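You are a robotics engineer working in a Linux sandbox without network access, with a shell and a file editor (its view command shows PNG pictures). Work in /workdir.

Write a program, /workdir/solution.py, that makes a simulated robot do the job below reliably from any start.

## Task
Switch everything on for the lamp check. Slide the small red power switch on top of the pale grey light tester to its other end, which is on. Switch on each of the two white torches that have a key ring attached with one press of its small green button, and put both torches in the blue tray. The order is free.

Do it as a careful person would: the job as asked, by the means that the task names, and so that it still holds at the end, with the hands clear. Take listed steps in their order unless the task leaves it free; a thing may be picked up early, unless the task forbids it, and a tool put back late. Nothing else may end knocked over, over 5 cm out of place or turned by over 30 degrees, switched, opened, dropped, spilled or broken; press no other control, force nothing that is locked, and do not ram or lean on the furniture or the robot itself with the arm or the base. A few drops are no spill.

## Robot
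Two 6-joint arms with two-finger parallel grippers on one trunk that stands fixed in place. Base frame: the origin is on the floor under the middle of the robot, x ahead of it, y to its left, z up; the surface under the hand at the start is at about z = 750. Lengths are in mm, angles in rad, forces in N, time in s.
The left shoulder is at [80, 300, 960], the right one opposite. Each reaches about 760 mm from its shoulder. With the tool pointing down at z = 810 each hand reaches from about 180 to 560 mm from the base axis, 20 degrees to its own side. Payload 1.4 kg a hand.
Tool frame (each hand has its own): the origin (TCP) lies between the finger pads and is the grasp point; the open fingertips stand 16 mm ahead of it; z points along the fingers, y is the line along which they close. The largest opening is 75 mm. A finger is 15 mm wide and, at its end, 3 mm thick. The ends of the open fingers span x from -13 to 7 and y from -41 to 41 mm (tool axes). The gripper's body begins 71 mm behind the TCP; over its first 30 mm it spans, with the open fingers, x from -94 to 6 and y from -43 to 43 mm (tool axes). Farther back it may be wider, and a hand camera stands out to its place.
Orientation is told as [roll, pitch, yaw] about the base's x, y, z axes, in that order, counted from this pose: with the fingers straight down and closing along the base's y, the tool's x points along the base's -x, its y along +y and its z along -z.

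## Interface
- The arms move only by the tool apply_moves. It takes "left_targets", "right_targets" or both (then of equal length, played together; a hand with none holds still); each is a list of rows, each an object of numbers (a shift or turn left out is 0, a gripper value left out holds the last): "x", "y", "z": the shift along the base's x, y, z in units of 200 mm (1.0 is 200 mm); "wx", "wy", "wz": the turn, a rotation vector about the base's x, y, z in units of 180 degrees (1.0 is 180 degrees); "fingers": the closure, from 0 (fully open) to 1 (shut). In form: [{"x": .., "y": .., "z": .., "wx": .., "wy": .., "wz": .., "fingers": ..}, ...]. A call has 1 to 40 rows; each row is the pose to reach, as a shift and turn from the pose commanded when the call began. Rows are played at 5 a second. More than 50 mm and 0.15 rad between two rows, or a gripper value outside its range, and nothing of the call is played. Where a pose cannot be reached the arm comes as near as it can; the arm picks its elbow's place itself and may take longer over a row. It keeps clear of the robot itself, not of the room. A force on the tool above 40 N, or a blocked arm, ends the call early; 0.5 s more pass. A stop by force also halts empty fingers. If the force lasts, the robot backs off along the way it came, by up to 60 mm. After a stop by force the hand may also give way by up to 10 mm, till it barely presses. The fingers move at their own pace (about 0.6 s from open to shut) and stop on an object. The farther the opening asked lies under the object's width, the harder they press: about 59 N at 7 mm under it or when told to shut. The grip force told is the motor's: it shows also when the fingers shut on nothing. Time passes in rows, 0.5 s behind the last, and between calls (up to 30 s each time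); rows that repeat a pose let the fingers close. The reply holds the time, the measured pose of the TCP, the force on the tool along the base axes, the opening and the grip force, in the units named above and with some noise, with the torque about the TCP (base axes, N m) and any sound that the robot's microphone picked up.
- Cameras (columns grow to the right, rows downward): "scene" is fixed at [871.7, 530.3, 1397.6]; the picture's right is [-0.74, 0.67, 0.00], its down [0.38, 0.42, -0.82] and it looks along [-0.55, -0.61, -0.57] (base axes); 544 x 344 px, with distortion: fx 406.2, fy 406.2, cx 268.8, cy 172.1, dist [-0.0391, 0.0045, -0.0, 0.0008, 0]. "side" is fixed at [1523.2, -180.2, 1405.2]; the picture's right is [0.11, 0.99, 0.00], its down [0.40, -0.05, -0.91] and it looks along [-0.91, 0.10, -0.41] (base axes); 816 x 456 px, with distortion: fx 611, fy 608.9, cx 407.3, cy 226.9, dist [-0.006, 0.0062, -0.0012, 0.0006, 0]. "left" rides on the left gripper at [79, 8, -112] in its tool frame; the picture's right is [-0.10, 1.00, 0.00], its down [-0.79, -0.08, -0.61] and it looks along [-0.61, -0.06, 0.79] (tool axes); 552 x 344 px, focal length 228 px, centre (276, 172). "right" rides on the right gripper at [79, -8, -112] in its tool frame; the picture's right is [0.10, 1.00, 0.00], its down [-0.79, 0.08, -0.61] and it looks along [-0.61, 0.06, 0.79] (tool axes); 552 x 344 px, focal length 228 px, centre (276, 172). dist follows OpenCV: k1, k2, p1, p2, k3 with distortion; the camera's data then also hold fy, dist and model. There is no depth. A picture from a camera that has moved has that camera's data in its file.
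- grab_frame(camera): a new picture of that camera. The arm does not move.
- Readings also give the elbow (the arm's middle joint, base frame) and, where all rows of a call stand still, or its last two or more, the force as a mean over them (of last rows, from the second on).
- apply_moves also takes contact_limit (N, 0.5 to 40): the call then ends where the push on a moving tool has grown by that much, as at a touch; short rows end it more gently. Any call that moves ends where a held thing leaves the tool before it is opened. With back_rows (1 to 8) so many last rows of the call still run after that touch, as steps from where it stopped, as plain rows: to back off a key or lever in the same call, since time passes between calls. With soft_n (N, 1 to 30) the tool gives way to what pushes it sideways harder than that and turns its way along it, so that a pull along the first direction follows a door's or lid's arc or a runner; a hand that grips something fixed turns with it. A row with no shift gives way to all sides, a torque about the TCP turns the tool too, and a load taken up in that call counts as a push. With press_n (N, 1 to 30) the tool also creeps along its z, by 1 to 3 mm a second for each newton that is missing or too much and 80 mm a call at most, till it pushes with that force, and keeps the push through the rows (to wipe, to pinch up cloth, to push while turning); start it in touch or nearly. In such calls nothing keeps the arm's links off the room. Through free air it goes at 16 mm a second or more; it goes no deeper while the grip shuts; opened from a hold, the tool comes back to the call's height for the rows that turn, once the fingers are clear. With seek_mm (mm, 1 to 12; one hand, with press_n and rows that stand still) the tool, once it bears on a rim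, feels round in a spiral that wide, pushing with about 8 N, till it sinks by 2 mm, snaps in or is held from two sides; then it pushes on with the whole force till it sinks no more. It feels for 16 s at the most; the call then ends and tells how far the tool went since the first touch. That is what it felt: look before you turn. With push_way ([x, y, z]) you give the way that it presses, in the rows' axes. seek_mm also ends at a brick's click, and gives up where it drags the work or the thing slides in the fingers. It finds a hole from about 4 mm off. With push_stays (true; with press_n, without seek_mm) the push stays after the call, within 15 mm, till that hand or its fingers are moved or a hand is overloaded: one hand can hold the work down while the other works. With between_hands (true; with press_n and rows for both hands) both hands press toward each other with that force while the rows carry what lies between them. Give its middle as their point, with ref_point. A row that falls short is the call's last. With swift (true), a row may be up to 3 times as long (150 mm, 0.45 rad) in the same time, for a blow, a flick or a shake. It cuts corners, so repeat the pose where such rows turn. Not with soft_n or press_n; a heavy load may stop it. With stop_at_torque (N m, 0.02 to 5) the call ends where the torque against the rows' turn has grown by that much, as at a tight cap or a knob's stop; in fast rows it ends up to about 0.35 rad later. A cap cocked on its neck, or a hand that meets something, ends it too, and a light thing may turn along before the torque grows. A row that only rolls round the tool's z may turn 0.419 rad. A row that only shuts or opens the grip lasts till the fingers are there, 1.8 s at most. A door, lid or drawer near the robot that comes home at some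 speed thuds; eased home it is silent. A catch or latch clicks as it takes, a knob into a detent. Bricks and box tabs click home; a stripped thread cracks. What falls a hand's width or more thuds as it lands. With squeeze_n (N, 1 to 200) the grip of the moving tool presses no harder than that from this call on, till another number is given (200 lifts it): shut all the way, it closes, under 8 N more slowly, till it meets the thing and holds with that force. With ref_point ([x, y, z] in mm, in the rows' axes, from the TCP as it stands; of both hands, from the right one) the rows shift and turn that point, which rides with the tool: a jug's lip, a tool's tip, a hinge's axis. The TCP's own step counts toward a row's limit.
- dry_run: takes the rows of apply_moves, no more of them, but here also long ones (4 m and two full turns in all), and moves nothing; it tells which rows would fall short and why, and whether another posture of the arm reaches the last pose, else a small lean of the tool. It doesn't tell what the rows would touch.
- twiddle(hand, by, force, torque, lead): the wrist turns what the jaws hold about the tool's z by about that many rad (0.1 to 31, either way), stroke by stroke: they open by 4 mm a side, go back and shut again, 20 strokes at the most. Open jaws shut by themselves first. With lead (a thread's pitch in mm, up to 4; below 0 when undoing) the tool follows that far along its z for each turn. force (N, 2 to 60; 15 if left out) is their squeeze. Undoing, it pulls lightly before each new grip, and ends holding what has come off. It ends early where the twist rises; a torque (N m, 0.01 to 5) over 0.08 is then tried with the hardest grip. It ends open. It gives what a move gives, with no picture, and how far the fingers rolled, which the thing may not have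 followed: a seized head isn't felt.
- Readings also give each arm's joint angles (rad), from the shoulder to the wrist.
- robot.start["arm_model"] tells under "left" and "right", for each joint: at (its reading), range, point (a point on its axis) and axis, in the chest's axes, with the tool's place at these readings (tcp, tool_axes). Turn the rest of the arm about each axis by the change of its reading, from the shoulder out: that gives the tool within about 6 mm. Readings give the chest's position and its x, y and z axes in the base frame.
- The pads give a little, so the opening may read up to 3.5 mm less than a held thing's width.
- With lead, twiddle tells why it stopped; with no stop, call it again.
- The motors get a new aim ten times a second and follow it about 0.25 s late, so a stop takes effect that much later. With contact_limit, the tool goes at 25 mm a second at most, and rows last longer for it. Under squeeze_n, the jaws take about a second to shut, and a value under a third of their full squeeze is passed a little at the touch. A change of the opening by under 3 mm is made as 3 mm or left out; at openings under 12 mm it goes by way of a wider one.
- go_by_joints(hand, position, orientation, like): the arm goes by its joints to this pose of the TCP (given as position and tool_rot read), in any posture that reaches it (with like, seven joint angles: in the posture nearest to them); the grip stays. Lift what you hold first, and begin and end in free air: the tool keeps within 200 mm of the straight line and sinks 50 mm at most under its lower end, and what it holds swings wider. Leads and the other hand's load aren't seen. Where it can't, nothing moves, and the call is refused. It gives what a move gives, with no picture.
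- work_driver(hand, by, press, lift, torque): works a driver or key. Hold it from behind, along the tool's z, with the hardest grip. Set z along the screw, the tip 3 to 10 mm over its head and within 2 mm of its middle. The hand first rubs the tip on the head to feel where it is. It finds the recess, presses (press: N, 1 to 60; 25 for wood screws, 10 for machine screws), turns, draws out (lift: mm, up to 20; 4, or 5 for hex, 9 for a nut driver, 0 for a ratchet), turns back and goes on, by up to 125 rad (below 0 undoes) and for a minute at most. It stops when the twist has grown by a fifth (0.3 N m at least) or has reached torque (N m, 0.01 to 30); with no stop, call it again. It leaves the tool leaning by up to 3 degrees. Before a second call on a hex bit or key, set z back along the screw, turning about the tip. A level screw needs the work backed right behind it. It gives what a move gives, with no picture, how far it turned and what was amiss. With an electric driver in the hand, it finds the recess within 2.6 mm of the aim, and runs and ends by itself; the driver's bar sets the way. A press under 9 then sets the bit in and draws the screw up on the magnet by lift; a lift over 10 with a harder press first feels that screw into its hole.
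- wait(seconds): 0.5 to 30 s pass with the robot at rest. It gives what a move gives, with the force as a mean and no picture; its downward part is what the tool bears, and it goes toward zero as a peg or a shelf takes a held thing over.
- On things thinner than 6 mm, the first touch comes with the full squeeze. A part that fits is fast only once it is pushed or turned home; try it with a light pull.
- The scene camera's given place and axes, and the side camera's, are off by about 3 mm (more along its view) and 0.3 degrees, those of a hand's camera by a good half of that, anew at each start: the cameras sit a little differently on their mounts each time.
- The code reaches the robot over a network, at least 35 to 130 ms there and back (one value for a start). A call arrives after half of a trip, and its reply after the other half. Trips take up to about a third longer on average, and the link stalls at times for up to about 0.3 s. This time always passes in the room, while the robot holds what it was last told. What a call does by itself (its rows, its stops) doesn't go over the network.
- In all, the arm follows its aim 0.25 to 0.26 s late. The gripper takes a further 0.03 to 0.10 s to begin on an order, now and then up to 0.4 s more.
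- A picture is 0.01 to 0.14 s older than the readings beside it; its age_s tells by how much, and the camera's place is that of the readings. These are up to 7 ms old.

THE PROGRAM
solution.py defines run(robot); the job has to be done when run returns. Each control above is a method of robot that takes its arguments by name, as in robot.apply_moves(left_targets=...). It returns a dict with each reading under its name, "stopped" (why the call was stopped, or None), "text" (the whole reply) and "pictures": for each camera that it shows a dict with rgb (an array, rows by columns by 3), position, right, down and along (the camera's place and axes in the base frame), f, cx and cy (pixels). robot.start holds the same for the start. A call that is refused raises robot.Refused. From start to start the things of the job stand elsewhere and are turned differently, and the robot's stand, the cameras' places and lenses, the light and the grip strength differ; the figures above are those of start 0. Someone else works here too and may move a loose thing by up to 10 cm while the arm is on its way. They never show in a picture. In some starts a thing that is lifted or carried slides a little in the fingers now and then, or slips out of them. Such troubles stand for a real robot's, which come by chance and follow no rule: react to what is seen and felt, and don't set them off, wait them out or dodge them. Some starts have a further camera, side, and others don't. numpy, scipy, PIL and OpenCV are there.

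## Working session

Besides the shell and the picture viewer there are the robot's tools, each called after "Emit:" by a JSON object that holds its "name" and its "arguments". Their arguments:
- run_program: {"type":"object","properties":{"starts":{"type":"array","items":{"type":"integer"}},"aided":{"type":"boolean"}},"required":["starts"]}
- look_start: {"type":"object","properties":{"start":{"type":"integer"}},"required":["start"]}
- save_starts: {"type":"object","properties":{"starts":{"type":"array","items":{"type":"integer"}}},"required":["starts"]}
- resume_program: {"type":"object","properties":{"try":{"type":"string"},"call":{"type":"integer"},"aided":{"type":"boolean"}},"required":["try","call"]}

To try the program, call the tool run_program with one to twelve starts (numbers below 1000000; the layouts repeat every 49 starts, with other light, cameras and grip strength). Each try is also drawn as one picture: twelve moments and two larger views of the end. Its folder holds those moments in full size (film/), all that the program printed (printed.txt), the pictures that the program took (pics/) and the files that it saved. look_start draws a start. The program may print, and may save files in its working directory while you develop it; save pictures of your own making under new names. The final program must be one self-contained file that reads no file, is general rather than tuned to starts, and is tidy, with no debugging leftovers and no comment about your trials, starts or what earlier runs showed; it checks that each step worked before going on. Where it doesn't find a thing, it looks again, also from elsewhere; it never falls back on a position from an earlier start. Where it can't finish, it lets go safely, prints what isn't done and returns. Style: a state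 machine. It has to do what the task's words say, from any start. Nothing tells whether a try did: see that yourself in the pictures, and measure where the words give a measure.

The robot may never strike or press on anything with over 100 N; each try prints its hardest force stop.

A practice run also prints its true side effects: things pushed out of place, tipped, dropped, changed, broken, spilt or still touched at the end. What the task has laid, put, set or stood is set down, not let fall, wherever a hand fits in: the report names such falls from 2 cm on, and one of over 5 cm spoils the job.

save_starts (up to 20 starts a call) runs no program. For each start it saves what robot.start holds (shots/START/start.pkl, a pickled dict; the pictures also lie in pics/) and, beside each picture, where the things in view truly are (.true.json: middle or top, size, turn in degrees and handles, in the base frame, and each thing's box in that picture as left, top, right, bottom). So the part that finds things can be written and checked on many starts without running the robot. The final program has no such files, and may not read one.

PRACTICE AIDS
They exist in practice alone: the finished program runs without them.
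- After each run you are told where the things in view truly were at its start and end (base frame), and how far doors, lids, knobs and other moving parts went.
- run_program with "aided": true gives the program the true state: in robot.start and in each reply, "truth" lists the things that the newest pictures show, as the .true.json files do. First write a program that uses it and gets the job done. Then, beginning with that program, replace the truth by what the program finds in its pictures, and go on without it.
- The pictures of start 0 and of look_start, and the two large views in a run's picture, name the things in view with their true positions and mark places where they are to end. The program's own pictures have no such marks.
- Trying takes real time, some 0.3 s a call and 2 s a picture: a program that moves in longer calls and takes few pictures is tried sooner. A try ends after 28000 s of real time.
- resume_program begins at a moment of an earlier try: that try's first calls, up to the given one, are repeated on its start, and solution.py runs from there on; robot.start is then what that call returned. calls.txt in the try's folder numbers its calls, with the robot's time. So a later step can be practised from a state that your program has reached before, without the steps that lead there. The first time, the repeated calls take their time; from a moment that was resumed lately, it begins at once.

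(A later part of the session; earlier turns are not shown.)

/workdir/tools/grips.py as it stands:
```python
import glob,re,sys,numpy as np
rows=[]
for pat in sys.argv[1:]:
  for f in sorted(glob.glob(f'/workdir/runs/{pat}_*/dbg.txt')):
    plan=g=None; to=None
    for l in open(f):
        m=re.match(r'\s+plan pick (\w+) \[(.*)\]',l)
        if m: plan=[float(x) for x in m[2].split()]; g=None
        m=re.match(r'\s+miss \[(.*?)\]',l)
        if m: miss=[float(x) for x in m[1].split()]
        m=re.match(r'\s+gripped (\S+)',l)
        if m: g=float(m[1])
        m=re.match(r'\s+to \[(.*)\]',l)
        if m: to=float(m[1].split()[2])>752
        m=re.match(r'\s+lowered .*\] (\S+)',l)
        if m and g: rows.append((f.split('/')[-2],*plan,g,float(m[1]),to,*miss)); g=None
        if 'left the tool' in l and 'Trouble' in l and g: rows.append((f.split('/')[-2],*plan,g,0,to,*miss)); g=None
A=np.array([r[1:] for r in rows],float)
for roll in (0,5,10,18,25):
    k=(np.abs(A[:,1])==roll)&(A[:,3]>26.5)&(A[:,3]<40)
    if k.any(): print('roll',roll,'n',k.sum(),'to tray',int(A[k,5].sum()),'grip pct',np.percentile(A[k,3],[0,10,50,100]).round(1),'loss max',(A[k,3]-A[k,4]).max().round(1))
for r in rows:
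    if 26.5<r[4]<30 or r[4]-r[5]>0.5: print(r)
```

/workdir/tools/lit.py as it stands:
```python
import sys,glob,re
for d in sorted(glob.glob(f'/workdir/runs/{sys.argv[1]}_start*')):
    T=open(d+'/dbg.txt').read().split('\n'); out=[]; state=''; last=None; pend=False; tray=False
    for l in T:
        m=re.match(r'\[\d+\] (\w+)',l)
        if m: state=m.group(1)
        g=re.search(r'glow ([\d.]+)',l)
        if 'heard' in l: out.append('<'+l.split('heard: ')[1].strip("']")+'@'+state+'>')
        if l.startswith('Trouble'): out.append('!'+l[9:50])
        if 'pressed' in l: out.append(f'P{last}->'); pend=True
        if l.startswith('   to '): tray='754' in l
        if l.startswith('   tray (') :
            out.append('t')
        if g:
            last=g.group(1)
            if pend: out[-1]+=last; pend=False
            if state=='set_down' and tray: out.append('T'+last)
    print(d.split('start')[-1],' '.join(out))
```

Emit:
{"name": "run_program", "arguments": {"starts": [100,133,147,148,150,152,153,154,155,156,157,158]}}

```text
start 100: the program ran to its end; ended at 369 s after 251 calls; force stops 0; side effects: none; picture: runs/038_start100/film.png
truly, at the start (base frame, mm): tester power slider middle [547.0, 171.0, 817.0], slid to 0.0 (shut 0.0, open 10.0); torch middle [510.0, -7.0, 762.0], turned -67.0 degrees; blue parts tray middle [498.0, -299.0, 770.0], turned 90.0 degrees; torch middle [651.0, -103.0, 762.0], turned -110.0 degrees; light tester middle [490.0, 200.0, 781.0], turned -90.0 degrees; press lever middle [639.0, 462.0, 1002.0], turned to -0.0 degrees (shut 0.0, open 100.0); press ram middle [690.0, 420.0, 910.0], slid to -0.0 (shut 0.0, open 52.0); screw jar middle [560.0, 610.0, 780.0], turned 90.0 degrees; mating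 upper half middle [670.0, 88.0, 757.0], turned 41.0 degrees; torch middle [640.0, 570.0, 762.0], turned 159.0 degrees; hair tie middle [767.0, -412.0, 811.0], turned 90.0 degrees; steel parts dish middle [400.0, 670.0, 767.0], turned 90.0 degrees; light module middle [683.0, -70.0, 755.0], turned -92.0 degrees; light module middle [720.0, -109.0, 755.0], turned -80.0 degrees; tuck box lid middle [770.0, -420.0, 804.0], turned to -0.0 degrees (shut 0.0, open 150.0); lower shell middle [685.0, 49.0, 757.0], turned 71.0 degrees
truly, at the end (base frame, mm): tester power slider middle [557.0, 171.0, 817.0], slid to 10.0 (shut 0.0, open 10.0); torch middle [461.0, -299.0, 766.0], turned -180.0 degrees; blue parts tray middle [498.0, -299.0, 770.0], turned 90.0 degrees; torch middle [539.0, -276.0, 766.0], turned 105.0 degrees; light tester middle [490.0, 200.0, 781.0], turned -90.0 degrees; press lever middle [639.0, 462.0, 1002.0], turned to -0.0 degrees (shut 0.0, open 100.0); press ram middle [690.0, 420.0, 910.0], slid to -0.0 (shut 0.0, open 52.0); screw jar middle [560.0, 610.0, 780.0], turned 90.0 degrees; mating upper half middle [670.0, 88.0, 757.0], turned 41.0 degrees; torch middle [640.0, 570.0, 762.0], turned 159.0 degrees; steel parts dish middle [400.0, 670.0, 767.0], turned 90.0 degrees; hair tie middle [767.0, -412.0, 811.0], turned 90.0 degrees; light module middle [684.0, -69.0, 755.0], turned -89.0 degrees; lower shell middle [685.0, 49.0, 757.0], turned 71.0 degrees; light module middle [720.0, -109.0, 755.0], turned -80.0 degrees; tuck box lid middle [770.0, -420.0, 804.0], turned to -0.0 degrees (shut 0.0, open 150.0)
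truly, parts that move: tester power slider slides from 0 (shut) to 10 (open) mm: 0 at the start, 0 to 10 on the way, 10 at the end; press lever turns from 0 (shut) to 100 (open) degrees: -0 at the start, -0 to -0 on the way, -0 at the end; press ram slides from 0 (shut) to 52 (open) mm: -0 at the start, -0 to -0 on the way, -0 at the end; tuck box lid turns from 0 (shut) to 150 (open) degrees: -0 at the start, -0 to -0 on the way, -0 at the end; screwdriver direction slider slides from 0 (shut) to 7 (open) mm: 0 at the start, 0 to 0 on the way, 0 at the end; torch button slides from 0 (shut) to 1 (open) mm: -0 at the start, -0 to -0 on the way, -0 at the end
Done.

start 133: the program ran to its end; ended at 368 s after 254 calls; force stops 0; side effects: none; picture: runs/038_start133/film.png
truly, at the start (base frame, mm): tester power slider middle [547.0, 221.0, 817.0], slid to 0.0 (shut 0.0, open 10.0); torch middle [457.0, 0.0, 762.0], turned -179.0 degrees; blue parts tray middle [442.0, -129.0, 770.0], turned -162.0 degrees; torch middle [621.0, 120.0, 762.0], turned -146.0 degrees; light tester middle [490.0, 250.0, 781.0], turned -90.0 degrees; press ram middle [690.0, 470.0, 910.0], slid to -0.0 (shut 0.0, open 52.0); press lever middle [639.0, 512.0, 1002.0], turned to -0.0 degrees (shut 0.0, open 100.0); mating upper half middle [674.0, 137.0, 757.0], turned 44.0 degrees; index card middle [610.0, -570.0, 751.0], turned 90.0 degrees; lower shell middle [685.0, 99.0, 757.0], turned 67.0 degrees; hair tie middle [767.0, -362.0, 811.0], turned 90.0 degrees; microfibre cloth middle [398.0, -663.0, 753.0], its own corners [[506.0, -765.0, 753.0], [501.0, -561.0, 753.0], [295.0, -565.0, 753.0], [300.0, -769.0, 754.0]], 100% lying open; tuck box lid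 middle [770.0, -370.0, 804.0], turned to -0.0 degrees (shut 0.0, open 150.0); tuck box middle [767.0, -370.0, 777.0], turned 90.0 degrees; light module middle [684.0, 39.0, 757.0], turned -131.0 degrees; mating upper half middle [749.0, 135.0, 755.0], turned 161.0 degrees
truly, at the end (base frame, mm): tester power slider middle [557.0, 221.0, 817.0], slid to 10.0 (shut 0.0, open 10.0); torch middle [454.0, -164.0, 766.0], turned -133.0 degrees; blue parts tray middle [442.0, -129.0, 770.0], turned -162.0 degrees; torch button middle [439.0, -85.0, 768.0], slid to -0.0 (shut 0.0, open 1.0); torch middle [431.0, -94.0, 766.0], turned 109.0 degrees; light tester middle [490.0, 250.0, 781.0], turned -90.0 degrees; press ram middle [690.0, 470.0, 910.0], slid to -0.0 (shut 0.0, open 52.0); press lever middle [639.0, 512.0, 1002.0], turned to -0.0 degrees (shut 0.0, open 100.0); mating upper half middle [675.0, 137.0, 757.0], turned 45.0 degrees; index card middle [610.0, -570.0, 751.0], turned 90.0 degrees; lower shell middle [685.0, 99.0, 757.0], turned 67.0 degrees; hair tie middle [767.0, -362.0, 811.0], turned 90.0 degrees; microfibre cloth middle [398.0, -663.0, 753.0], its own corners [[506.0, -765.0, 753.0], [501.0, -561.0, 753.0], [295.0, -565.0, 753.0], [300.0, -769.0, 754.0]], 100% lying open; tuck box lid middle [770.0, -370.0, 804.0], turned to -0.0 degrees (shut 0.0, open 150.0); tuck box middle [767.0, -370.0, 777.0], turned 90.0 degrees; light module middle [684.0, 39.0, 757.0], turned -131.0 degrees
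truly, parts that move: tester power slider slides from 0 (shut) to 10 (open) mm: 0 at the start, 0 to 10 on the way, 10 at the end; press ram slides from 0 (shut) to 52 (open) mm: -0 at the start, -0 to -0 on the way, -0 at the end; press lever turns from 0 (shut) to 100 (open) degrees: -0 at the start, -0 to -0 on the way, -0 at the end; tuck box lid turns from 0 (shut) to 150 (open) degrees: -0 at the start, -0 to -0 on the way, -0 at the end; torch button slides from 0 (shut) to 1 (open) mm: -0 at the start, -0 to 0.8 on the way, -0 at the end; screwdriver direction slider slides from 0 (shut) to 7 (open) mm: 0 at the start, 0 to 0 on the way, 0 at the end
Done.

start 147: the program ran to its end; ended at 356 s after 247 calls; force stops 0; side effects: none; picture: runs/038_start147/film.png
truly, at the start (base frame, mm): tester power slider middle [547.0, 221.0, 817.0], slid to 0.0 (shut 0.0, open 10.0); torch middle [423.0, 75.0, 762.0], turned 155.0 degrees; blue parts tray middle [383.0, -273.0, 770.0], turned 144.0 degrees; torch middle [644.0, 36.0, 762.0], turned -44.0 degrees; light tester middle [490.0, 250.0, 781.0], turned -90.0 degrees; press ram middle [690.0, 470.0, 910.0], slid to -0.0 (shut 0.0, open 52.0); mating upper half middle [670.0, 138.0, 757.0], turned 41.0 degrees; press lever middle [639.0, 512.0, 1002.0], turned to -0.0 degrees (shut 0.0, open 100.0); index card middle [610.0, -570.0, 751.0], turned 90.0 degrees; lower shell middle [685.0, 99.0, 757.0], turned 71.0 degrees; hair tie middle [767.0, -362.0, 811.0], turned 90.0 degrees; microfibre cloth middle [398.0, -663.0, 753.0], its own corners [[506.0, -765.0, 753.0], [501.0, -561.0, 753.0], [295.0, -565.0, 753.0], [300.0, -769.0, 754.0]], 100% lying open; tuck box lid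 middle [770.0, -370.0, 804.0], turned to -0.0 degrees (shut 0.0, open 150.0); tuck box middle [767.0, -370.0, 777.0], turned 90.0 degrees; light module middle [684.0, 39.0, 757.0], turned -130.0 degrees; mating upper half middle [749.0, 135.0, 755.0], turned 161.0 degrees
truly, at the end (base frame, mm): tester power slider middle [557.0, 221.0, 817.0], slid to 10.0 (shut 0.0, open 10.0); torch middle [362.0, -302.0, 767.0], turned -80.0 degrees; blue parts tray middle [383.0, -273.0, 770.0], turned 144.0 degrees; torch middle [410.0, -239.0, 767.0], turned 130.0 degrees; light tester middle [490.0, 250.0, 781.0], turned -90.0 degrees; mating upper half middle [670.0, 138.0, 757.0], turned 41.0 degrees; press ram middle [690.0, 470.0, 910.0], slid to -0.0 (shut 0.0, open 52.0); press lever middle [639.0, 512.0, 1002.0], turned to -0.0 degrees (shut 0.0, open 100.0); lower shell middle [685.0, 99.0, 757.0], turned 71.0 degrees; index card middle [610.0, -570.0, 751.0], turned 90.0 degrees; hair tie middle [767.0, -362.0, 811.0], turned 90.0 degrees; microfibre cloth middle [398.0, -663.0, 753.0], its own corners [[506.0, -765.0, 753.0], [501.0, -561.0, 753.0], [295.0, -565.0, 753.0], [300.0, -769.0, 754.0]], 100% lying open; tuck box lid middle [770.0, -370.0, 804.0], turned to -0.0 degrees (shut 0.0, open 150.0); tuck box middle [767.0, -370.0, 777.0], turned 90.0 degrees; light module middle [684.0, 39.0, 757.0], turned -132.0 degrees; mating upper half middle [749.0, 135.0, 755.0], turned 161.0 degrees
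truly, parts that move: tester power slider slides from 0 (shut) to 10 (open) mm: 0 at the start, 0 to 10 on the way, 10 at the end; press ram slides from 0 (shut) to 52 (open) mm: -0 at the start, -0 to -0 on the way, -0 at the end; press lever turns from 0 (shut) to 100 (open) degrees: -0 at the start, -0 to -0 on the way, -0 at the end; tuck box lid turns from 0 (shut) to 150 (open) degrees: -0 at the start, -0 to -0 on the way, -0 at the end; screwdriver direction slider slides from 0 (shut) to 7 (open) mm: 0 at the start, 0 to 0 on the way, 0 at the end; torch button slides from 0 (shut) to 1 (open) mm: -0 at the start, -0 to 0.8 on the way, -0 at the end
Done.

start 148: the program ran to its end; ended at 307 s after 219 calls; force stops 0; side effects: none; picture: runs/038_start148/film.png
truly, at the start (base frame, mm): tester power slider middle [497.0, 271.0, 817.0], slid to 0.0 (shut 0.0, open 10.0); torch middle [374.0, 215.0, 762.0], turned 58.0 degrees; blue parts tray middle [361.0, -96.0, 770.0], turned -120.0 degrees; torch middle [508.0, -9.0, 762.0], turned 126.0 degrees; light tester middle [440.0, 300.0, 781.0], turned -90.0 degrees; mating upper half middle [620.0, 188.0, 757.0], turned 41.0 degrees; index card middle [560.0, -520.0, 751.0], turned 90.0 degrees; lower shell middle [635.0, 149.0, 757.0], turned 71.0 degrees; hair tie middle [717.0, -312.0, 811.0], turned 90.0 degrees; press ram middle [640.0, 520.0, 910.0], slid to -0.0 (shut 0.0, open 52.0); tuck box lid middle [720.0, -320.0, 804.0], turned to -0.0 degrees (shut 0.0, open 150.0); tuck box middle [717.0, -320.0, 777.0], turned 90.0 degrees; light module middle [634.0, 89.0, 757.0], turned -131.0 degrees; press lever middle [589.0, 562.0, 1002.0], turned to -0.0 degrees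 (shut 0.0, open 100.0); microfibre cloth middle [348.0, -613.0, 753.0], its own corners [[456.0, -715.0, 753.0], [451.0, -511.0, 753.0], [245.0, -515.0, 753.0], [250.0, -719.0, 754.0]], 100% lying open; mating upper half middle [699.0, 185.0, 755.0], turned 161.0 degrees
truly, at the end (base frame, mm): tester power slider middle [507.0, 271.0, 817.0], slid to 10.0 (shut 0.0, open 10.0); torch middle [391.0, -115.0, 767.0], turned -90.0 degrees; blue parts tray middle [361.0, -96.0, 770.0], turned -120.0 degrees; torch middle [328.0, -78.0, 766.0], turned 150.0 degrees; light tester middle [440.0, 300.0, 781.0], turned -90.0 degrees; mating upper half middle [620.0, 188.0, 757.0], turned 41.0 degrees; lower shell middle [635.0, 149.0, 757.0], turned 71.0 degrees; index card middle [560.0, -520.0, 751.0], turned 90.0 degrees; press ram middle [640.0, 520.0, 910.0], slid to -0.0 (shut 0.0, open 52.0); hair tie middle [717.0, -312.0, 811.0], turned 90.0 degrees; tuck box lid middle [720.0, -320.0, 804.0], turned to -0.0 degrees (shut 0.0, open 150.0); light module middle [634.0, 89.0, 757.0], turned -131.0 degrees; tuck box middle [717.0, -320.0, 777.0], turned 90.0 degrees; press lever middle [589.0, 562.0, 1002.0], turned to -0.0 degrees (shut 0.0, open 100.0); mating upper half middle [699.0, 185.0, 755.0], turned 161.0 degrees; mating upper half middle [680.0, 143.0, 757.0], turned -166.0 degrees
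truly, parts that move: tester power slider slides from 0 (shut) to 10 (open) mm: 0 at the start, 0 to 10 on the way, 10 at the end; press ram slides from 0 (shut) to 52 (open) mm: -0 at the start, -0 to -0 on the way, -0 at the end; tuck box lid turns from 0 (shut) to 150 (open) degrees: -0 at the start, -0 to -0 on the way, -0 at the end; press lever turns from 0 (shut) to 100 (open) degrees: -0 at the start, -0 to -0 on the way, -0 at the end; screwdriver direction slider slides from 0 (shut) to 7 (open) mm: 0 at the start, 0 to 0 on the way, 0 at the end; torch button slides from 0 (shut) to 1 (open) mm: -0 at the start, -0 to -0 on the way, -0 at the end
Done.

start 150: the program ran to its end; ended at 322 s after 226 calls; force stops 0; side effects: none; picture: runs/038_start150/film.png
truly, at the start (base frame, mm): tester power slider middle [547.0, 271.0, 817.0], slid to 0.0 (shut 0.0, open 10.0); torch middle [465.0, 28.0, 762.0], turned -134.0 degrees; blue parts tray middle [498.0, -249.0, 770.0], turned 102.0 degrees; torch middle [588.0, 14.0, 762.0], turned -130.0 degrees; light tester middle [490.0, 300.0, 781.0], turned -90.0 degrees; mating upper half middle [670.0, 188.0, 757.0], turned 41.0 degrees; index card middle [610.0, -520.0, 751.0], turned 90.0 degrees; microfibre cloth middle [398.0, -613.0, 753.0], its own corners [[506.0, -715.0, 753.0], [501.0, -511.0, 753.0], [295.0, -515.0, 753.0], [300.0, -719.0, 754.0]], 100% lying open; lower shell middle [685.0, 149.0, 757.0], turned 71.0 degrees; press ram middle [690.0, 520.0, 910.0], slid to -0.0 (shut 0.0, open 52.0); hair tie middle [767.0, -312.0, 811.0], turned 90.0 degrees; press lever middle [639.0, 562.0, 1002.0], turned to -0.0 degrees (shut 0.0, open 100.0); light module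 middle [684.0, 89.0, 757.0], turned -131.0 degrees; tuck box lid middle [770.0, -320.0, 804.0], turned to -0.0 degrees (shut 0.0, open 150.0); tuck box middle [767.0, -320.0, 777.0], turned 90.0 degrees; mating upper half middle [730.0, 143.0, 757.0], turned -166.0 degrees
truly, at the end (base frame, mm): tester power slider middle [557.0, 271.0, 817.0], slid to 10.0 (shut 0.0, open 10.0); torch middle [461.0, -253.0, 766.0], turned -169.0 degrees; blue parts tray middle [498.0, -249.0, 770.0], turned 102.0 degrees; torch middle [531.0, -220.0, 767.0], turned 116.0 degrees; light tester middle [490.0, 300.0, 781.0], turned -90.0 degrees; mating upper half middle [670.0, 188.0, 757.0], turned 41.0 degrees; index card middle [610.0, -520.0, 751.0], turned 90.0 degrees; microfibre cloth middle [398.0, -613.0, 753.0], its own corners [[506.0, -715.0, 753.0], [501.0, -511.0, 753.0], [295.0, -515.0, 753.0], [300.0, -719.0, 754.0]], 100% lying open; lower shell middle [685.0, 149.0, 757.0], turned 71.0 degrees; press ram middle [690.0, 520.0, 910.0], slid to -0.0 (shut 0.0, open 52.0); press lever middle [639.0, 562.0, 1002.0], turned to -0.0 degrees (shut 0.0, open 100.0); hair tie middle [767.0, -312.0, 811.0], turned 90.0 degrees; light module middle [684.0, 89.0, 757.0], turned -131.0 degrees; tuck box lid middle [770.0, -320.0, 804.0], turned to -0.0 degrees (shut 0.0, open 150.0); mating upper half middle [730.0, 143.0, 757.0], turned -166.0 degrees; tuck box middle [767.0, -320.0, 777.0], turned 90.0 degrees
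truly, parts that move: tester power slider slides from 0 (shut) to 10 (open) mm: 0 at the start, 0 to 10 on the way, 10 at the end; press ram slides from 0 (shut) to 52 (open) mm: -0 at the start, -0 to -0 on the way, -0 at the end; press lever turns from 0 (shut) to 100 (open) degrees: -0 at the start, -0 to -0 on the way, -0 at the end; tuck box lid turns from 0 (shut) to 150 (open) degrees: -0 at the start, -0 to -0 on the way, -0 at the end; torch button slides from 0 (shut) to 1 (open) mm: -0 at the start, -0 to 0.7 on the way, -0 at the end
Done.

start 152: the program ran to its end; ended at 363 s after 253 calls; force stops 0; side effects: none; picture: runs/038_start152/film.png
truly, at the start (base frame, mm): tester power slider middle [547.0, 171.0, 817.0], slid to 0.0 (shut 0.0, open 10.0); torch middle [376.0, -88.0, 762.0], turned 140.0 degrees; blue parts tray middle [456.0, -327.0, 770.0], turned 23.0 degrees; torch middle [541.0, 25.0, 762.0], turned 167.0 degrees; light tester middle [490.0, 200.0, 781.0], turned -90.0 degrees; press lever middle [639.0, 462.0, 1002.0], turned to -0.0 degrees (shut 0.0, open 100.0); press ram middle [690.0, 420.0, 910.0], slid to -0.0 (shut 0.0, open 52.0); screw jar middle [560.0, 610.0, 780.0], turned 90.0 degrees; mating upper half middle [670.0, 88.0, 757.0], turned 41.0 degrees; torch middle [640.0, 570.0, 762.0], turned 159.0 degrees; hair tie middle [767.0, -412.0, 811.0], turned 90.0 degrees; steel parts dish middle [400.0, 670.0, 767.0], turned 90.0 degrees; light module middle [681.0, -70.0, 755.0], turned -96.0 degrees; light module middle [720.0, -109.0, 755.0], turned -80.0 degrees; tuck box lid middle [770.0, -420.0, 804.0], turned to -0.0 degrees (shut 0.0, open 150.0); lower shell middle [685.0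, 49.0, 757.0], turned 71.0 degrees
truly, at the end (base frame, mm): tester power slider middle [557.0, 171.0, 817.0], slid to 10.0 (shut 0.0, open 10.0); torch middle [445.0, -296.0, 766.0], turned 67.0 degrees; blue parts tray middle [456.0, -327.0, 770.0], turned 23.0 degrees; torch middle [447.0, -369.0, 766.0], turned -158.0 degrees; light tester middle [490.0, 200.0, 781.0], turned -90.0 degrees; press lever middle [639.0, 462.0, 1002.0], turned to -0.0 degrees (shut 0.0, open 100.0); press ram middle [690.0, 420.0, 910.0], slid to -0.0 (shut 0.0, open 52.0); mating upper half middle [670.0, 88.0, 757.0], turned 41.0 degrees; screw jar middle [560.0, 610.0, 780.0], turned 90.0 degrees; torch middle [640.0, 570.0, 762.0], turned 159.0 degrees; hair tie middle [767.0, -412.0, 811.0], turned 90.0 degrees; light module middle [681.0, -70.0, 755.0], turned -96.0 degrees; steel parts dish middle [400.0, 670.0, 767.0], turned 90.0 degrees; lower shell middle [685.0, 49.0, 757.0], turned 71.0 degrees; tuck box lid middle [770.0, -420.0, 804.0], turned to -0.0 degrees (shut 0.0, open 150.0); light module middle [720.0, -109.0, 755.0], turned -80.0 degrees
truly, parts that move: tester power slider slides from 0 (shut) to 10 (open) mm: 0 at the start, 0 to 10 on the way, 10 at the end; press lever turns from 0 (shut) to 100 (open) degrees: -0 at the start, -0 to -0 on the way, -0 at the end; press ram slides from 0 (shut) to 52 (open) mm: -0 at the start, -0 to -0 on the way, -0 at the end; tuck box lid turns from 0 (shut) to 150 (open) degrees: -0 at the start, -0 to -0 on the way, -0 at the end; torch button slides from 0 (shut) to 1 (open) mm: -0 at the start, -0 to 0.3 on the way, -0 at the end
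Done.

start 153: the program ran to its end; ended at 379 s after 255 calls; force stops 0; side effects: none; picture: runs/038_start153/film.png
truly, at the start (base frame, mm): tester power slider middle [597.0, 271.0, 817.0], slid to 0.0 (shut 0.0, open 10.0); torch middle [459.0, 136.0, 762.0], turned 95.0 degrees; blue parts tray middle [560.0, -134.0, 770.0], turned -120.0 degrees; torch middle [606.0, 153.0, 762.0], turned 114.0 degrees; light tester middle [540.0, 300.0, 781.0], turned -90.0 degrees; microfibre cloth middle [448.0, -613.0, 753.0], its own corners [[556.0, -715.0, 753.0], [551.0, -511.0, 753.0], [345.0, -515.0, 753.0], [350.0, -719.0, 754.0]], 100% lying open; mating upper half middle [720.0, 188.0, 757.0], turned 41.0 degrees; index card middle [660.0, -520.0, 751.0], turned 90.0 degrees; lower shell middle [735.0, 149.0, 757.0], turned 71.0 degrees; press ram middle [740.0, 520.0, 910.0], slid to -0.0 (shut 0.0, open 52.0); press lever middle [689.0, 562.0, 1002.0], turned to -0.0 degrees (shut 0.0, open 100.0); light module middle [734.0, 89.0, 757.0], turned -131.0 degrees; hair tie middle [817.0, -312.0, 811.0], turned 90.0 degrees; tuck box lid middle [820.0, -320.0, 804.0], turned to -0.0 degrees (shut 0.0, open 150.0); mating upper half middle [780.0, 143.0, 757.0], turned -166.0 degrees; tuck box middle [817.0, -320.0, 777.0], turned 90.0 degrees
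truly, at the end (base frame, mm): tester power slider middle [608.0, 271.0, 817.0], slid to 10.0 (shut 0.0, open 10.0); torch middle [529.0, -117.0, 767.0], turned 61.0 degrees; blue parts tray middle [560.0, -134.0, 770.0], turned -120.0 degrees; torch middle [589.0, -152.0, 766.0], turned -28.0 degrees; light tester middle [541.0, 300.0, 781.0], turned -90.0 degrees; microfibre cloth middle [448.0, -613.0, 753.0], its own corners [[556.0, -715.0, 753.0], [551.0, -511.0, 753.0], [345.0, -515.0, 753.0], [350.0, -719.0, 754.0]], 100% lying open; mating upper half middle [720.0, 188.0, 757.0], turned 41.0 degrees; index card middle [660.0, -520.0, 751.0], turned 90.0 degrees; lower shell middle [735.0, 149.0, 757.0], turned 71.0 degrees; press ram middle [740.0, 520.0, 910.0], slid to -0.0 (shut 0.0, open 52.0); light module middle [734.0, 89.0, 757.0], turned -131.0 degrees; press lever middle [689.0, 562.0, 1002.0], turned to -0.0 degrees (shut 0.0, open 100.0); hair tie middle [817.0, -312.0, 811.0], turned 90.0 degrees; mating upper half middle [780.0, 143.0, 757.0], turned -166.0 degrees; tuck box lid middle [820.0, -320.0, 804.0], turned to -0.0 degrees (shut 0.0, open 150.0); mating upper half middle [799.0, 185.0, 755.0], turned 161.0 degrees
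truly, parts that move: tester power slider slides from 0 (shut) to 10 (open) mm: 0 at the start, 0 to 10 on the way, 10 at the end; press ram slides from 0 (shut) to 52 (open) mm: -0 at the start, -0 to -0 on the way, -0 at the end; press lever turns from 0 (shut) to 100 (open) degrees: -0 at the start, -0 to -0 on the way, -0 at the end; tuck box lid turns from 0 (shut) to 150 (open) degrees: -0 at the start, -0 to -0 on the way, -0 at the end; screwdriver direction slider slides from 0 (shut) to 7 (open) mm: 0 at the start, 0 to 0 on the way, 0 at the end; torch button slides from 0 (shut) to 1 (open) mm: -0 at the start, -0 to 0.8 on the way, -0 at the end
Done.

start 154: the program ran to its end; ended at 374 s after 261 calls; force stops 0; side effects: none; picture: runs/038_start154/film.png
truly, at the start (base frame, mm): tester power slider middle [597.0, 221.0, 817.0], slid to 0.0 (shut 0.0, open 10.0); torch middle [508.0, 78.0, 762.0], turned 166.0 degrees; blue parts tray middle [563.0, -257.0, 770.0], turned -84.0 degrees; torch middle [639.0, -42.0, 762.0], turned -56.0 degrees; light tester middle [540.0, 250.0, 781.0], turned -90.0 degrees; press lever middle [689.0, 512.0, 1002.0], turned to -0.0 degrees (shut 0.0, open 100.0); mating upper half middle [720.0, 138.0, 757.0], turned 41.0 degrees; press ram middle [740.0, 470.0, 910.0], slid to -0.0 (shut 0.0, open 52.0); microfibre cloth middle [448.0, -663.0, 753.0], its own corners [[556.0, -765.0, 753.0], [551.0, -561.0, 753.0], [345.0, -565.0, 753.0], [350.0, -769.0, 754.0]], 100% lying open; index card middle [660.0, -570.0, 751.0], turned 90.0 degrees; lower shell middle [735.0, 99.0, 757.0], turned 71.0 degrees; hair tie middle [817.0, -362.0, 811.0], turned 90.0 degrees; screw jar middle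 [610.0, 660.0, 780.0], turned 90.0 degrees; tuck box lid middle [820.0, -370.0, 804.0], turned to -0.0 degrees (shut 0.0, open 150.0); tuck box middle [817.0, -370.0, 777.0], turned 90.0 degrees; steel parts dish middle [450.0, 720.0, 767.0], turned 90.0 degrees
truly, at the end (base frame, mm): tester power slider middle [607.0, 221.0, 817.0], slid to 10.0 (shut 0.0, open 10.0); torch middle [527.0, -260.0, 768.0], turned 96.0 degrees; blue parts tray middle [563.0, -257.0, 770.0], turned -84.0 degrees; torch middle [598.0, -254.0, 766.0], turned 171.0 degrees; light tester middle [540.0, 250.0, 781.0], turned -90.0 degrees; press lever middle [689.0, 512.0, 1002.0], turned to -0.0 degrees (shut 0.0, open 100.0); mating upper half middle [720.0, 138.0, 757.0], turned 41.0 degrees; press ram middle [740.0, 470.0, 910.0], slid to -0.0 (shut 0.0, open 52.0); microfibre cloth middle [448.0, -663.0, 753.0], its own corners [[556.0, -765.0, 753.0], [551.0, -561.0, 753.0], [345.0, -565.0, 753.0], [350.0, -769.0, 754.0]], 100% lying open; index card middle [660.0, -570.0, 751.0], turned 90.0 degrees; lower shell middle [735.0, 99.0, 757.0], turned 71.0 degrees; hair tie middle [817.0, -362.0, 811.0], turned 90.0 degrees; tuck box lid middle [820.0, -370.0, 804.0], turned to -0.0 degrees (shut 0.0, open 150.0); tuck box middle [817.0, -370.0, 777.0], turned 90.0 degrees; light module middle [734.0, 39.0, 757.0], turned -131.0 degrees; steel parts dish middle [450.0, 720.0, 767.0], turned 90.0 degrees
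truly, parts that move: tester power slider slides from 0 (shut) to 10 (open) mm: 0 at the start, 0 to 10 on the way, 10 at the end; press lever turns from 0 (shut) to 100 (open) degrees: -0 at the start, -0 to -0 on the way, -0 at the end; press ram slides from 0 (shut) to 52 (open) mm: -0 at the start, -0 to -0 on the way, -0 at the end; tuck box lid turns from 0 (shut) to 150 (open) degrees: -0 at the start, -0 to -0 on the way, -0 at the end; torch button slides from 0 (shut) to 1 (open) mm: -0 at the start, -0 to -0 on the way, -0 at the end
Done.

start 155: the program ran to its end; ended at 284 s after 198 calls; force stops 0; side effects: none; picture: runs/038_start155/film.png
truly, at the start (base frame, mm): tester power slider middle [497.0, 271.0, 817.0], slid to 0.0 (shut 0.0, open 10.0); torch middle [386.0, 82.0, 762.0], turned 64.0 degrees; blue parts tray middle [444.0, -115.0, 770.0], turned 85.0 degrees; torch middle [519.0, 100.0, 762.0], turned -103.0 degrees; light tester middle [440.0, 300.0, 781.0], turned -90.0 degrees; mating upper half middle [620.0, 188.0, 757.0], turned 41.0 degrees; index card middle [560.0, -520.0, 751.0], turned 90.0 degrees; lower shell middle [635.0, 149.0, 757.0], turned 71.0 degrees; hair tie middle [717.0, -312.0, 811.0], turned 90.0 degrees; press ram middle [640.0, 520.0, 910.0], slid to -0.0 (shut 0.0, open 52.0); tuck box lid middle [720.0, -320.0, 804.0], turned to -0.0 degrees (shut 0.0, open 150.0); press lever middle [589.0, 562.0, 1002.0], turned to -0.0 degrees (shut 0.0, open 100.0); tuck box middle [717.0, -320.0, 777.0], turned 90.0 degrees; microfibre cloth middle [348.0, -613.0, 753.0], its own corners [[456.0, -715.0, 753.0], [451.0, -511.0, 753.0], [245.0, -515.0, 753.0], [250.0, -719.0, 754.0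]], 100% lying open; light module middle [634.0, 89.0, 757.0], turned -131.0 degrees; mating upper half middle [699.0, 185.0, 755.0], turned 161.0 degrees
truly, at the end (base frame, mm): tester power slider middle [507.0, 271.0, 817.0], slid to 10.0 (shut 0.0, open 10.0); torch button middle [413.0, -101.0, 770.0], slid to -0.0 (shut 0.0, open 1.0); torch middle [407.0, -111.0, 768.0], turned 115.0 degrees; blue parts tray middle [444.0, -115.0, 770.0], turned 85.0 degrees; torch middle [480.0, -95.0, 766.0], turned -80.0 degrees; light tester middle [440.0, 300.0, 781.0], turned -90.0 degrees; mating upper half middle [620.0, 188.0, 757.0], turned 41.0 degrees; index card middle [560.0, -520.0, 751.0], turned 90.0 degrees; lower shell middle [635.0, 149.0, 757.0], turned 71.0 degrees; hair tie middle [717.0, -312.0, 811.0], turned 90.0 degrees; press ram middle [640.0, 520.0, 910.0], slid to -0.0 (shut 0.0, open 52.0); tuck box lid middle [720.0, -320.0, 804.0], turned to -0.0 degrees (shut 0.0, open 150.0); microfibre cloth middle [348.0, -613.0, 753.0], its own corners [[456.0, -715.0, 753.0], [451.0, -511.0, 753.0], [245.0, -515.0, 753.0], [250.0, -719.0, 754.0]], 100% lying open; tuck box middle [717.0, -320.0, 777.0], turned 90.0 degrees; press lever middle [589.0, 562.0, 1002.0], turned to -0.0 degrees (shut 0.0, open 100.0); light module middle [634.0, 89.0, 757.0], turned -131.0 degrees
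truly, parts that move: tester power slider slides from 0 (shut) to 10 (open) mm: 0 at the start, 0 to 10 on the way, 10 at the end; press ram slides from 0 (shut) to 52 (open) mm: -0 at the start, -0 to -0 on the way, -0 at the end; tuck box lid turns from 0 (shut) to 150 (open) degrees: -0 at the start, -0 to -0 on the way, -0 at the end; press lever turns from 0 (shut) to 100 (open) degrees: -0 at the start, -0 to -0 on the way, -0 at the end; torch button slides from 0 (shut) to 1 (open) mm: -0 at the start, -0 to 0.3 on the way, -0 at the end
Done.

start 156: the program ran to its end; ended at 325 s after 236 calls; force stops 0; side effects: none; picture: runs/038_start156/film.png
truly, at the start (base frame, mm): tester power slider middle [597.0, 271.0, 817.0], slid to 0.0 (shut 0.0, open 10.0); torch middle [470.0, 118.0, 762.0], turned -135.0 degrees; blue parts tray middle [487.0, -79.0, 770.0], turned -79.0 degrees; torch middle [663.0, 129.0, 762.0], turned 9.0 degrees; light tester middle [540.0, 300.0, 781.0], turned -90.0 degrees; microfibre cloth middle [448.0, -613.0, 753.0], its own corners [[556.0, -715.0, 753.0], [551.0, -511.0, 753.0], [345.0, -515.0, 753.0], [350.0, -719.0, 754.0]], 100% lying open; index card middle [660.0, -520.0, 751.0], turned 90.0 degrees; mating upper half middle [720.0, 188.0, 757.0], turned 41.0 degrees; lower shell middle [735.0, 149.0, 757.0], turned 71.0 degrees; press ram middle [740.0, 520.0, 910.0], slid to -0.0 (shut 0.0, open 52.0); press lever middle [689.0, 562.0, 1002.0], turned to -0.0 degrees (shut 0.0, open 100.0); light module middle [734.0, 89.0, 757.0], turned -131.0 degrees; hair tie middle [817.0, -312.0, 811.0], turned 90.0 degrees; tuck box lid middle [820.0, -320.0, 804.0], turned to -0.0 degrees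 (shut 0.0, open 150.0); mating upper half middle [780.0, 143.0, 757.0], turned -166.0 degrees; tuck box middle [817.0, -320.0, 777.0], turned 90.0 degrees
truly, at the end (base frame, mm): tester power slider middle [608.0, 271.0, 817.0], slid to 10.0 (shut 0.0, open 10.0); torch middle [454.0, -85.0, 767.0], turned 101.0 degrees; blue parts tray middle [487.0, -79.0, 770.0], turned -79.0 degrees; torch middle [522.0, -75.0, 766.0], turned 11.0 degrees; light tester middle [541.0, 300.0, 781.0], turned -90.0 degrees; microfibre cloth middle [448.0, -613.0, 753.0], its own corners [[556.0, -715.0, 753.0], [551.0, -511.0, 753.0], [345.0, -515.0, 753.0], [350.0, -719.0, 754.0]], 100% lying open; mating upper half middle [720.0, 188.0, 757.0], turned 41.0 degrees; index card middle [660.0, -520.0, 751.0], turned 90.0 degrees; lower shell middle [735.0, 149.0, 757.0], turned 71.0 degrees; press ram middle [740.0, 520.0, 910.0], slid to -0.0 (shut 0.0, open 52.0); press lever middle [689.0, 562.0, 1002.0], turned to -0.0 degrees (shut 0.0, open 100.0); light module middle [734.0, 89.0, 757.0], turned -131.0 degrees; hair tie middle [817.0, -312.0, 811.0], turned 90.0 degrees; tuck box lid middle [820.0, -320.0, 804.0], turned to -0.0 degrees (shut 0.0, open 150.0); mating upper half middle [780.0, 143.0, 757.0], turned -166.0 degrees; tuck box middle [817.0, -320.0, 777.0], turned 90.0 degrees
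truly, parts that move: tester power slider slides from 0 (shut) to 10 (open) mm: 0 at the start, 0 to 10 on the way, 10 at the end; press ram slides from 0 (shut) to 52 (open) mm: -0 at the start, -0 to -0 on the way, -0 at the end; press lever turns from 0 (shut) to 100 (open) degrees: -0 at the start, -0 to -0 on the way, -0 at the end; tuck box lid turns from 0 (shut) to 150 (open) degrees: -0 at the start, -0 to -0 on the way, -0 at the end; torch button slides from 0 (shut) to 1 (open) mm: -0 at the start, -0 to -0 on the way, -0 at the end
Done.

start 157: the program ran to its end; ended at 373 s after 256 calls; force stops 0; side effects: none; picture: runs/038_start157/film.png
truly, at the start (base frame, mm): tester power slider middle [547.0, 171.0, 817.0], slid to 0.0 (shut 0.0, open 10.0); torch middle [368.0, -116.0, 762.0], turned 165.0 degrees; blue parts tray middle [373.0, -343.0, 770.0], turned 83.0 degrees; torch middle [595.0, -58.0, 762.0], turned 166.0 degrees; light tester middle [490.0, 200.0, 781.0], turned -90.0 degrees; press lever middle [639.0, 462.0, 1002.0], turned to -0.0 degrees (shut 0.0, open 100.0); press ram middle [690.0, 420.0, 910.0], slid to -0.0 (shut 0.0, open 52.0); screw jar middle [560.0, 610.0, 780.0], turned 90.0 degrees; mating upper half middle [670.0, 88.0, 757.0], turned 41.0 degrees; torch middle [640.0, 570.0, 762.0], turned 159.0 degrees; hair tie middle [767.0, -412.0, 811.0], turned 90.0 degrees; steel parts dish middle [400.0, 670.0, 767.0], turned 90.0 degrees; light module middle [681.0, -70.0, 755.0], turned -96.0 degrees; light module middle [720.0, -109.0, 755.0], turned -80.0 degrees; tuck box lid middle [770.0, -420.0, 804.0], turned to -0.0 degrees (shut 0.0, open 150.0); tuck box middle [767.0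, -420.0, 777.0], turned 90.0 degrees
truly, at the end (base frame, mm): tester power slider middle [557.0, 171.0, 817.0], slid to 10.0 (shut 0.0, open 10.0); torch middle [409.0, -347.0, 766.0], turned -7.0 degrees; blue parts tray middle [373.0, -343.0, 770.0], turned 83.0 degrees; torch middle [325.0, -360.0, 767.0], turned -142.0 degrees; light tester middle [490.0, 200.0, 781.0], turned -90.0 degrees; press lever middle [639.0, 462.0, 1002.0], turned to -0.0 degrees (shut 0.0, open 100.0); press ram middle [690.0, 420.0, 910.0], slid to -0.0 (shut 0.0, open 52.0); screw jar middle [560.0, 610.0, 780.0], turned 90.0 degrees; mating upper half middle [670.0, 88.0, 757.0], turned 41.0 degrees; torch middle [640.0, 570.0, 762.0], turned 159.0 degrees; hair tie middle [767.0, -412.0, 811.0], turned 90.0 degrees; steel parts dish middle [400.0, 670.0, 767.0], turned 90.0 degrees; light module middle [681.0, -70.0, 755.0], turned -96.0 degrees; tuck box lid middle [770.0, -420.0, 804.0], turned to -0.0 degrees (shut 0.0, open 150.0); light module middle [720.0, -109.0, 755.0], turned -80.0 degrees; lower shell middle [685.0, 49.0, 757.0], turned 71.0 degrees
truly, parts that move: tester power slider slides from 0 (shut) to 10 (open) mm: 0 at the start, 0 to 10 on the way, 10 at the end; press lever turns from 0 (shut) to 100 (open) degrees: -0 at the start, -0 to -0 on the way, -0 at the end; press ram slides from 0 (shut) to 52 (open) mm: -0 at the start, -0 to -0 on the way, -0 at the end; tuck box lid turns from 0 (shut) to 150 (open) degrees: -0 at the start, -0 to -0 on the way, -0 at the end; torch button slides from 0 (shut) to 1 (open) mm: -0 at the start, -0 to 0.8 on the way, -0 at the end
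Done.

start 158: the program ran to its end; ended at 380 s after 257 calls; force stops 0; side effects: none; picture: runs/038_start158/film.png
truly, at the start (base frame, mm): tester power slider middle [597.0, 171.0, 817.0], slid to 0.0 (shut 0.0, open 10.0); torch middle [529.0, 45.0, 762.0], turned -134.0 degrees; blue parts tray middle [479.0, -300.0, 770.0], turned 118.0 degrees; torch middle [627.0, 108.0, 762.0], turned -1.0 degrees; light tester middle [540.0, 200.0, 781.0], turned -90.0 degrees; press lever middle [689.0, 462.0, 1002.0], turned to -0.0 degrees (shut 0.0, open 100.0); press ram middle [740.0, 420.0, 910.0], slid to -0.0 (shut 0.0, open 52.0); screw jar middle [610.0, 610.0, 780.0], turned 90.0 degrees; steel parts dish middle [450.0, 670.0, 767.0], turned 90.0 degrees; mating upper half middle [720.0, 88.0, 757.0], turned 41.0 degrees; torch middle [690.0, 570.0, 762.0], turned 159.0 degrees; light module middle [731.0, -70.0, 755.0], turned -96.0 degrees; index card middle [660.0, -620.0, 751.0], turned 90.0 degrees; hair tie middle [817.0, -412.0, 811.0], turned 90.0 degrees; microfibre cloth middle [448.0, -713.0, 753.0], its own corners [[556.0, -815.0, 753.0], [551.0, -611.0, 753.0], [345.0, -615.0, 753.0], [350.0, -819.0, 754.0]], 100% lying open; light module middle [770.0, -109.0, 755.0], turned -80.0 degrees
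truly, at the end (base frame, mm): tester power slider middle [607.0, 171.0, 817.0], slid to 10.0 (shut 0.0, open 10.0); torch middle [449.0, -317.0, 767.0], turned 149.0 degrees; blue parts tray middle [478.0, -298.0, 770.0], turned 119.0 degrees; torch middle [510.0, -284.0, 766.0], turned 25.0 degrees; light tester middle [540.0, 200.0, 781.0], turned -90.0 degrees; press lever middle [689.0, 462.0, 1002.0], turned to -0.0 degrees (shut 0.0, open 100.0); press ram middle [740.0, 420.0, 910.0], slid to -0.0 (shut 0.0, open 52.0); screw jar middle [610.0, 610.0, 780.0], turned 90.0 degrees; steel parts dish middle [450.0, 670.0, 767.0], turned 90.0 degrees; mating upper half middle [720.0, 88.0, 757.0], turned 41.0 degrees; torch middle [690.0, 570.0, 762.0], turned 159.0 degrees; light module middle [731.0, -70.0, 755.0], turned -96.0 degrees; hair tie middle [817.0, -412.0, 811.0], turned 90.0 degrees; index card middle [660.0, -620.0, 751.0], turned 90.0 degrees; microfibre cloth middle [448.0, -713.0, 753.0], its own corners [[556.0, -815.0, 753.0], [551.0, -611.0, 753.0], [345.0, -615.0, 753.0], [350.0, -819.0, 754.0]], 100% lying open; light module middle [770.0, -109.0, 755.0], turned -80.0 degrees
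truly, parts that move: tester power slider slides from 0 (shut) to 10 (open) mm: 0 at the start, 0 to 10 on the way, 10 at the end; press lever turns from 0 (shut) to 100 (open) degrees: -0 at the start, -0 to -0 on the way, -0 at the end; press ram slides from 0 (shut) to 52 (open) mm: -0 at the start, -0 to -0 on the way, -0 at the end; tuck box lid turns from 0 (shut) to 150 (open) degrees: -0 at the start, -0 to -0 on the way, -0 at the end; screwdriver direction slider slides from 0 (shut) to 7 (open) mm: 0 at the start, 0 to 0 on the way, 0 at the end; torch button slides from 0 (shut) to 1 (open) mm: -0 at the start, -0 to 0.8 on the way, -0 at the end
Done.
```

```bash
cd /workdir && python tools/lit.py 038; python tools/grips.py 038; grep -h "lowered" runs/038_*/dbg.txt | awk '{print}' | sed 's/[][]/ /g' | awk '{print $4}' | sort -n | tail -5; python - <<'P'
import glob,cv2,numpy as np,os
print(os.listdir('/workdir/runs/038_start100/film'))
P
```

```text
100 <click@press> P1.25->2.92 t T1.24 <click@press> P1.27->2.64 t T1.07
133 <click@press> P1.42->2.69 t T1.0 <click@press> P1.42->2.78 t T2.25
147 <click@press> P1.45->2.95 t T1.61 <click@press> P1.34->2.82 t T1.2
148 <click@press> P0.87->1.75 t T1.64 <click@press> P1.47->2.75 t T1.37
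150 <click@press> P1.62->2.98 t T1.12 <click@press> P1.64->3.12 t T1.09
152 P1.28->3.05 t T1.77 <click@press> P1.49->2.73 t T1.24
153 <click@press> P1.19->2.79 t T2.55 <click@press> P1.36->2.75 t T1.64
154 <click@press> P1.58->2.89 t T1.25 <click@press> P1.3->2.77 t T1.09
155 P1.09->1.1 <click@press> P1.37->2.99 t T1.18 <click@press> P1.39->3.01 t T1.69
156 <click@press> P1.55->2.77 t T1.05 <click@press> P1.23->2.62 t T2.52
157 <click@press> P1.51->2.9 t T2.32 <click@press> P1.29->2.6 t T1.22
158 <click@press> P1.55->2.71 t T1.18 <click@press> P1.2->2.49 t T2.67
roll 0 n 36 to tray 23 grip pct [30.7 30.9 31.  31.3] loss max 3.4
roll 10 n 4 to tray 1 grip pct [30.4 30.4 30.6 30.8] loss max 0.3
roll 25 n 1 to tray 0 grip pct [28.1 28.1 28.1 28.1] loss max 0.0
('038_start100', 180.0, -25.0, 27.0, 28.1, 28.1, False, -0.0, 0.4, 1.4)
('038_start147', 180.0, 0.0, 10.0, 31.2, 27.8, True, 0.6, 0.3, -0.5)
2.1
2.6
2.7
3.1
6.
['02_52s.png', '07_183s.png', '08_216s.png', '09_281s.png', '03_84s.png', '00_0s.png', '06_153s.png', '10_328s.png', '11_369s.png', '05_123s.png', '01_31s.png', '04_101s.png']
```

```bash
cd /workdir && grep -n "lowered" runs/038_*/dbg.txt | grep -E " (6\.|3\.1|2\.7) *\]"; grep -n -B16 -A10 "lowered.* 27.8" runs/038_start147/dbg.txt | cut -c1-170
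```

```text
runs/038_start133/dbg.txt:57:   lowered [ 2.1 -1.3  2.7] 62.7
runs/038_start147/dbg.txt:140:   lowered [0.3 0.7 6. ] 27.8
runs/038_start153/dbg.txt:57:   lowered [1.7 0.4 3.1] 31.0
124-   watch (array([-5.,  3.,  0.]), 0.66, 0.72) 0.71
125-   plan pick right [180.   0.  10.] ease 0.3
126-   sight [452.5 -73.8 750. ] -79.2 fit 0.98 contrast 0.81 ring 0.72 slot 0.44 glow 1.18 True 198
127-[285] pick
128-   sight [452.3 -73.8 750. ] -79.2 fit 0.95 contrast 0.76 ring 0.45 slot 0.35 glow 1.26 True 203
129-   sight [452.2 -73.7 750. ] -78.9 fit 0.98 contrast 0.77 ring 0.13 slot 0.26 glow 1.35 True 210
130-   miss [ 0.6  0.3 -0.5] [ 0.  -0.1 -0.4]
131-   gripped 31.2 17.5
132-   gauge [-0.1 -0.1  0. ] 0.6 0.93 True 212
133-[302] carry
134-   watch (array([-1., -0.,  0.]), 1.0, 0.88) 0.88
135-   watch (array([-4.,  3.,  0.]), 0.65, 0.73) 0.72
136-   to [ 403.9 -242.8  754. ] 129 0.87
137-   tray (array([ 382.8, -272.3,  750. ]), 54.3, 0.9, array([0.82, 0.53])) [ 411. -245.  863.] True 217
138-   gauge [1.6 0.8 0. ] -3.9 0.5 True 219
139-[314] set_down
140:   lowered [0.3 0.7 6. ] 27.8
141-   sight [ 410.6 -238.9  754. ] 130.0 fit 0.96 contrast 0.78 ring 0.07 slot 0.28 glow 1.2 True 231
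142-[331] choose
143-[331] survey
144-      cand [ 363. -299.  750.] -82 0.61 0.3 True
145-      cand [ 413. -241.  750.] 130 0.59 0.27 True
146-    [(array([491. , 251.3, 750. ]), -1.4), (array([ 382.5, -272.3,  750. ]), 54.2), (array([ 362.6, -298.8,  754. ]), -81.7), (array([ 413.1, -241. ,  754. ]), 130.1)
147-[356] choose
148-[356] finish
149-Done.
```

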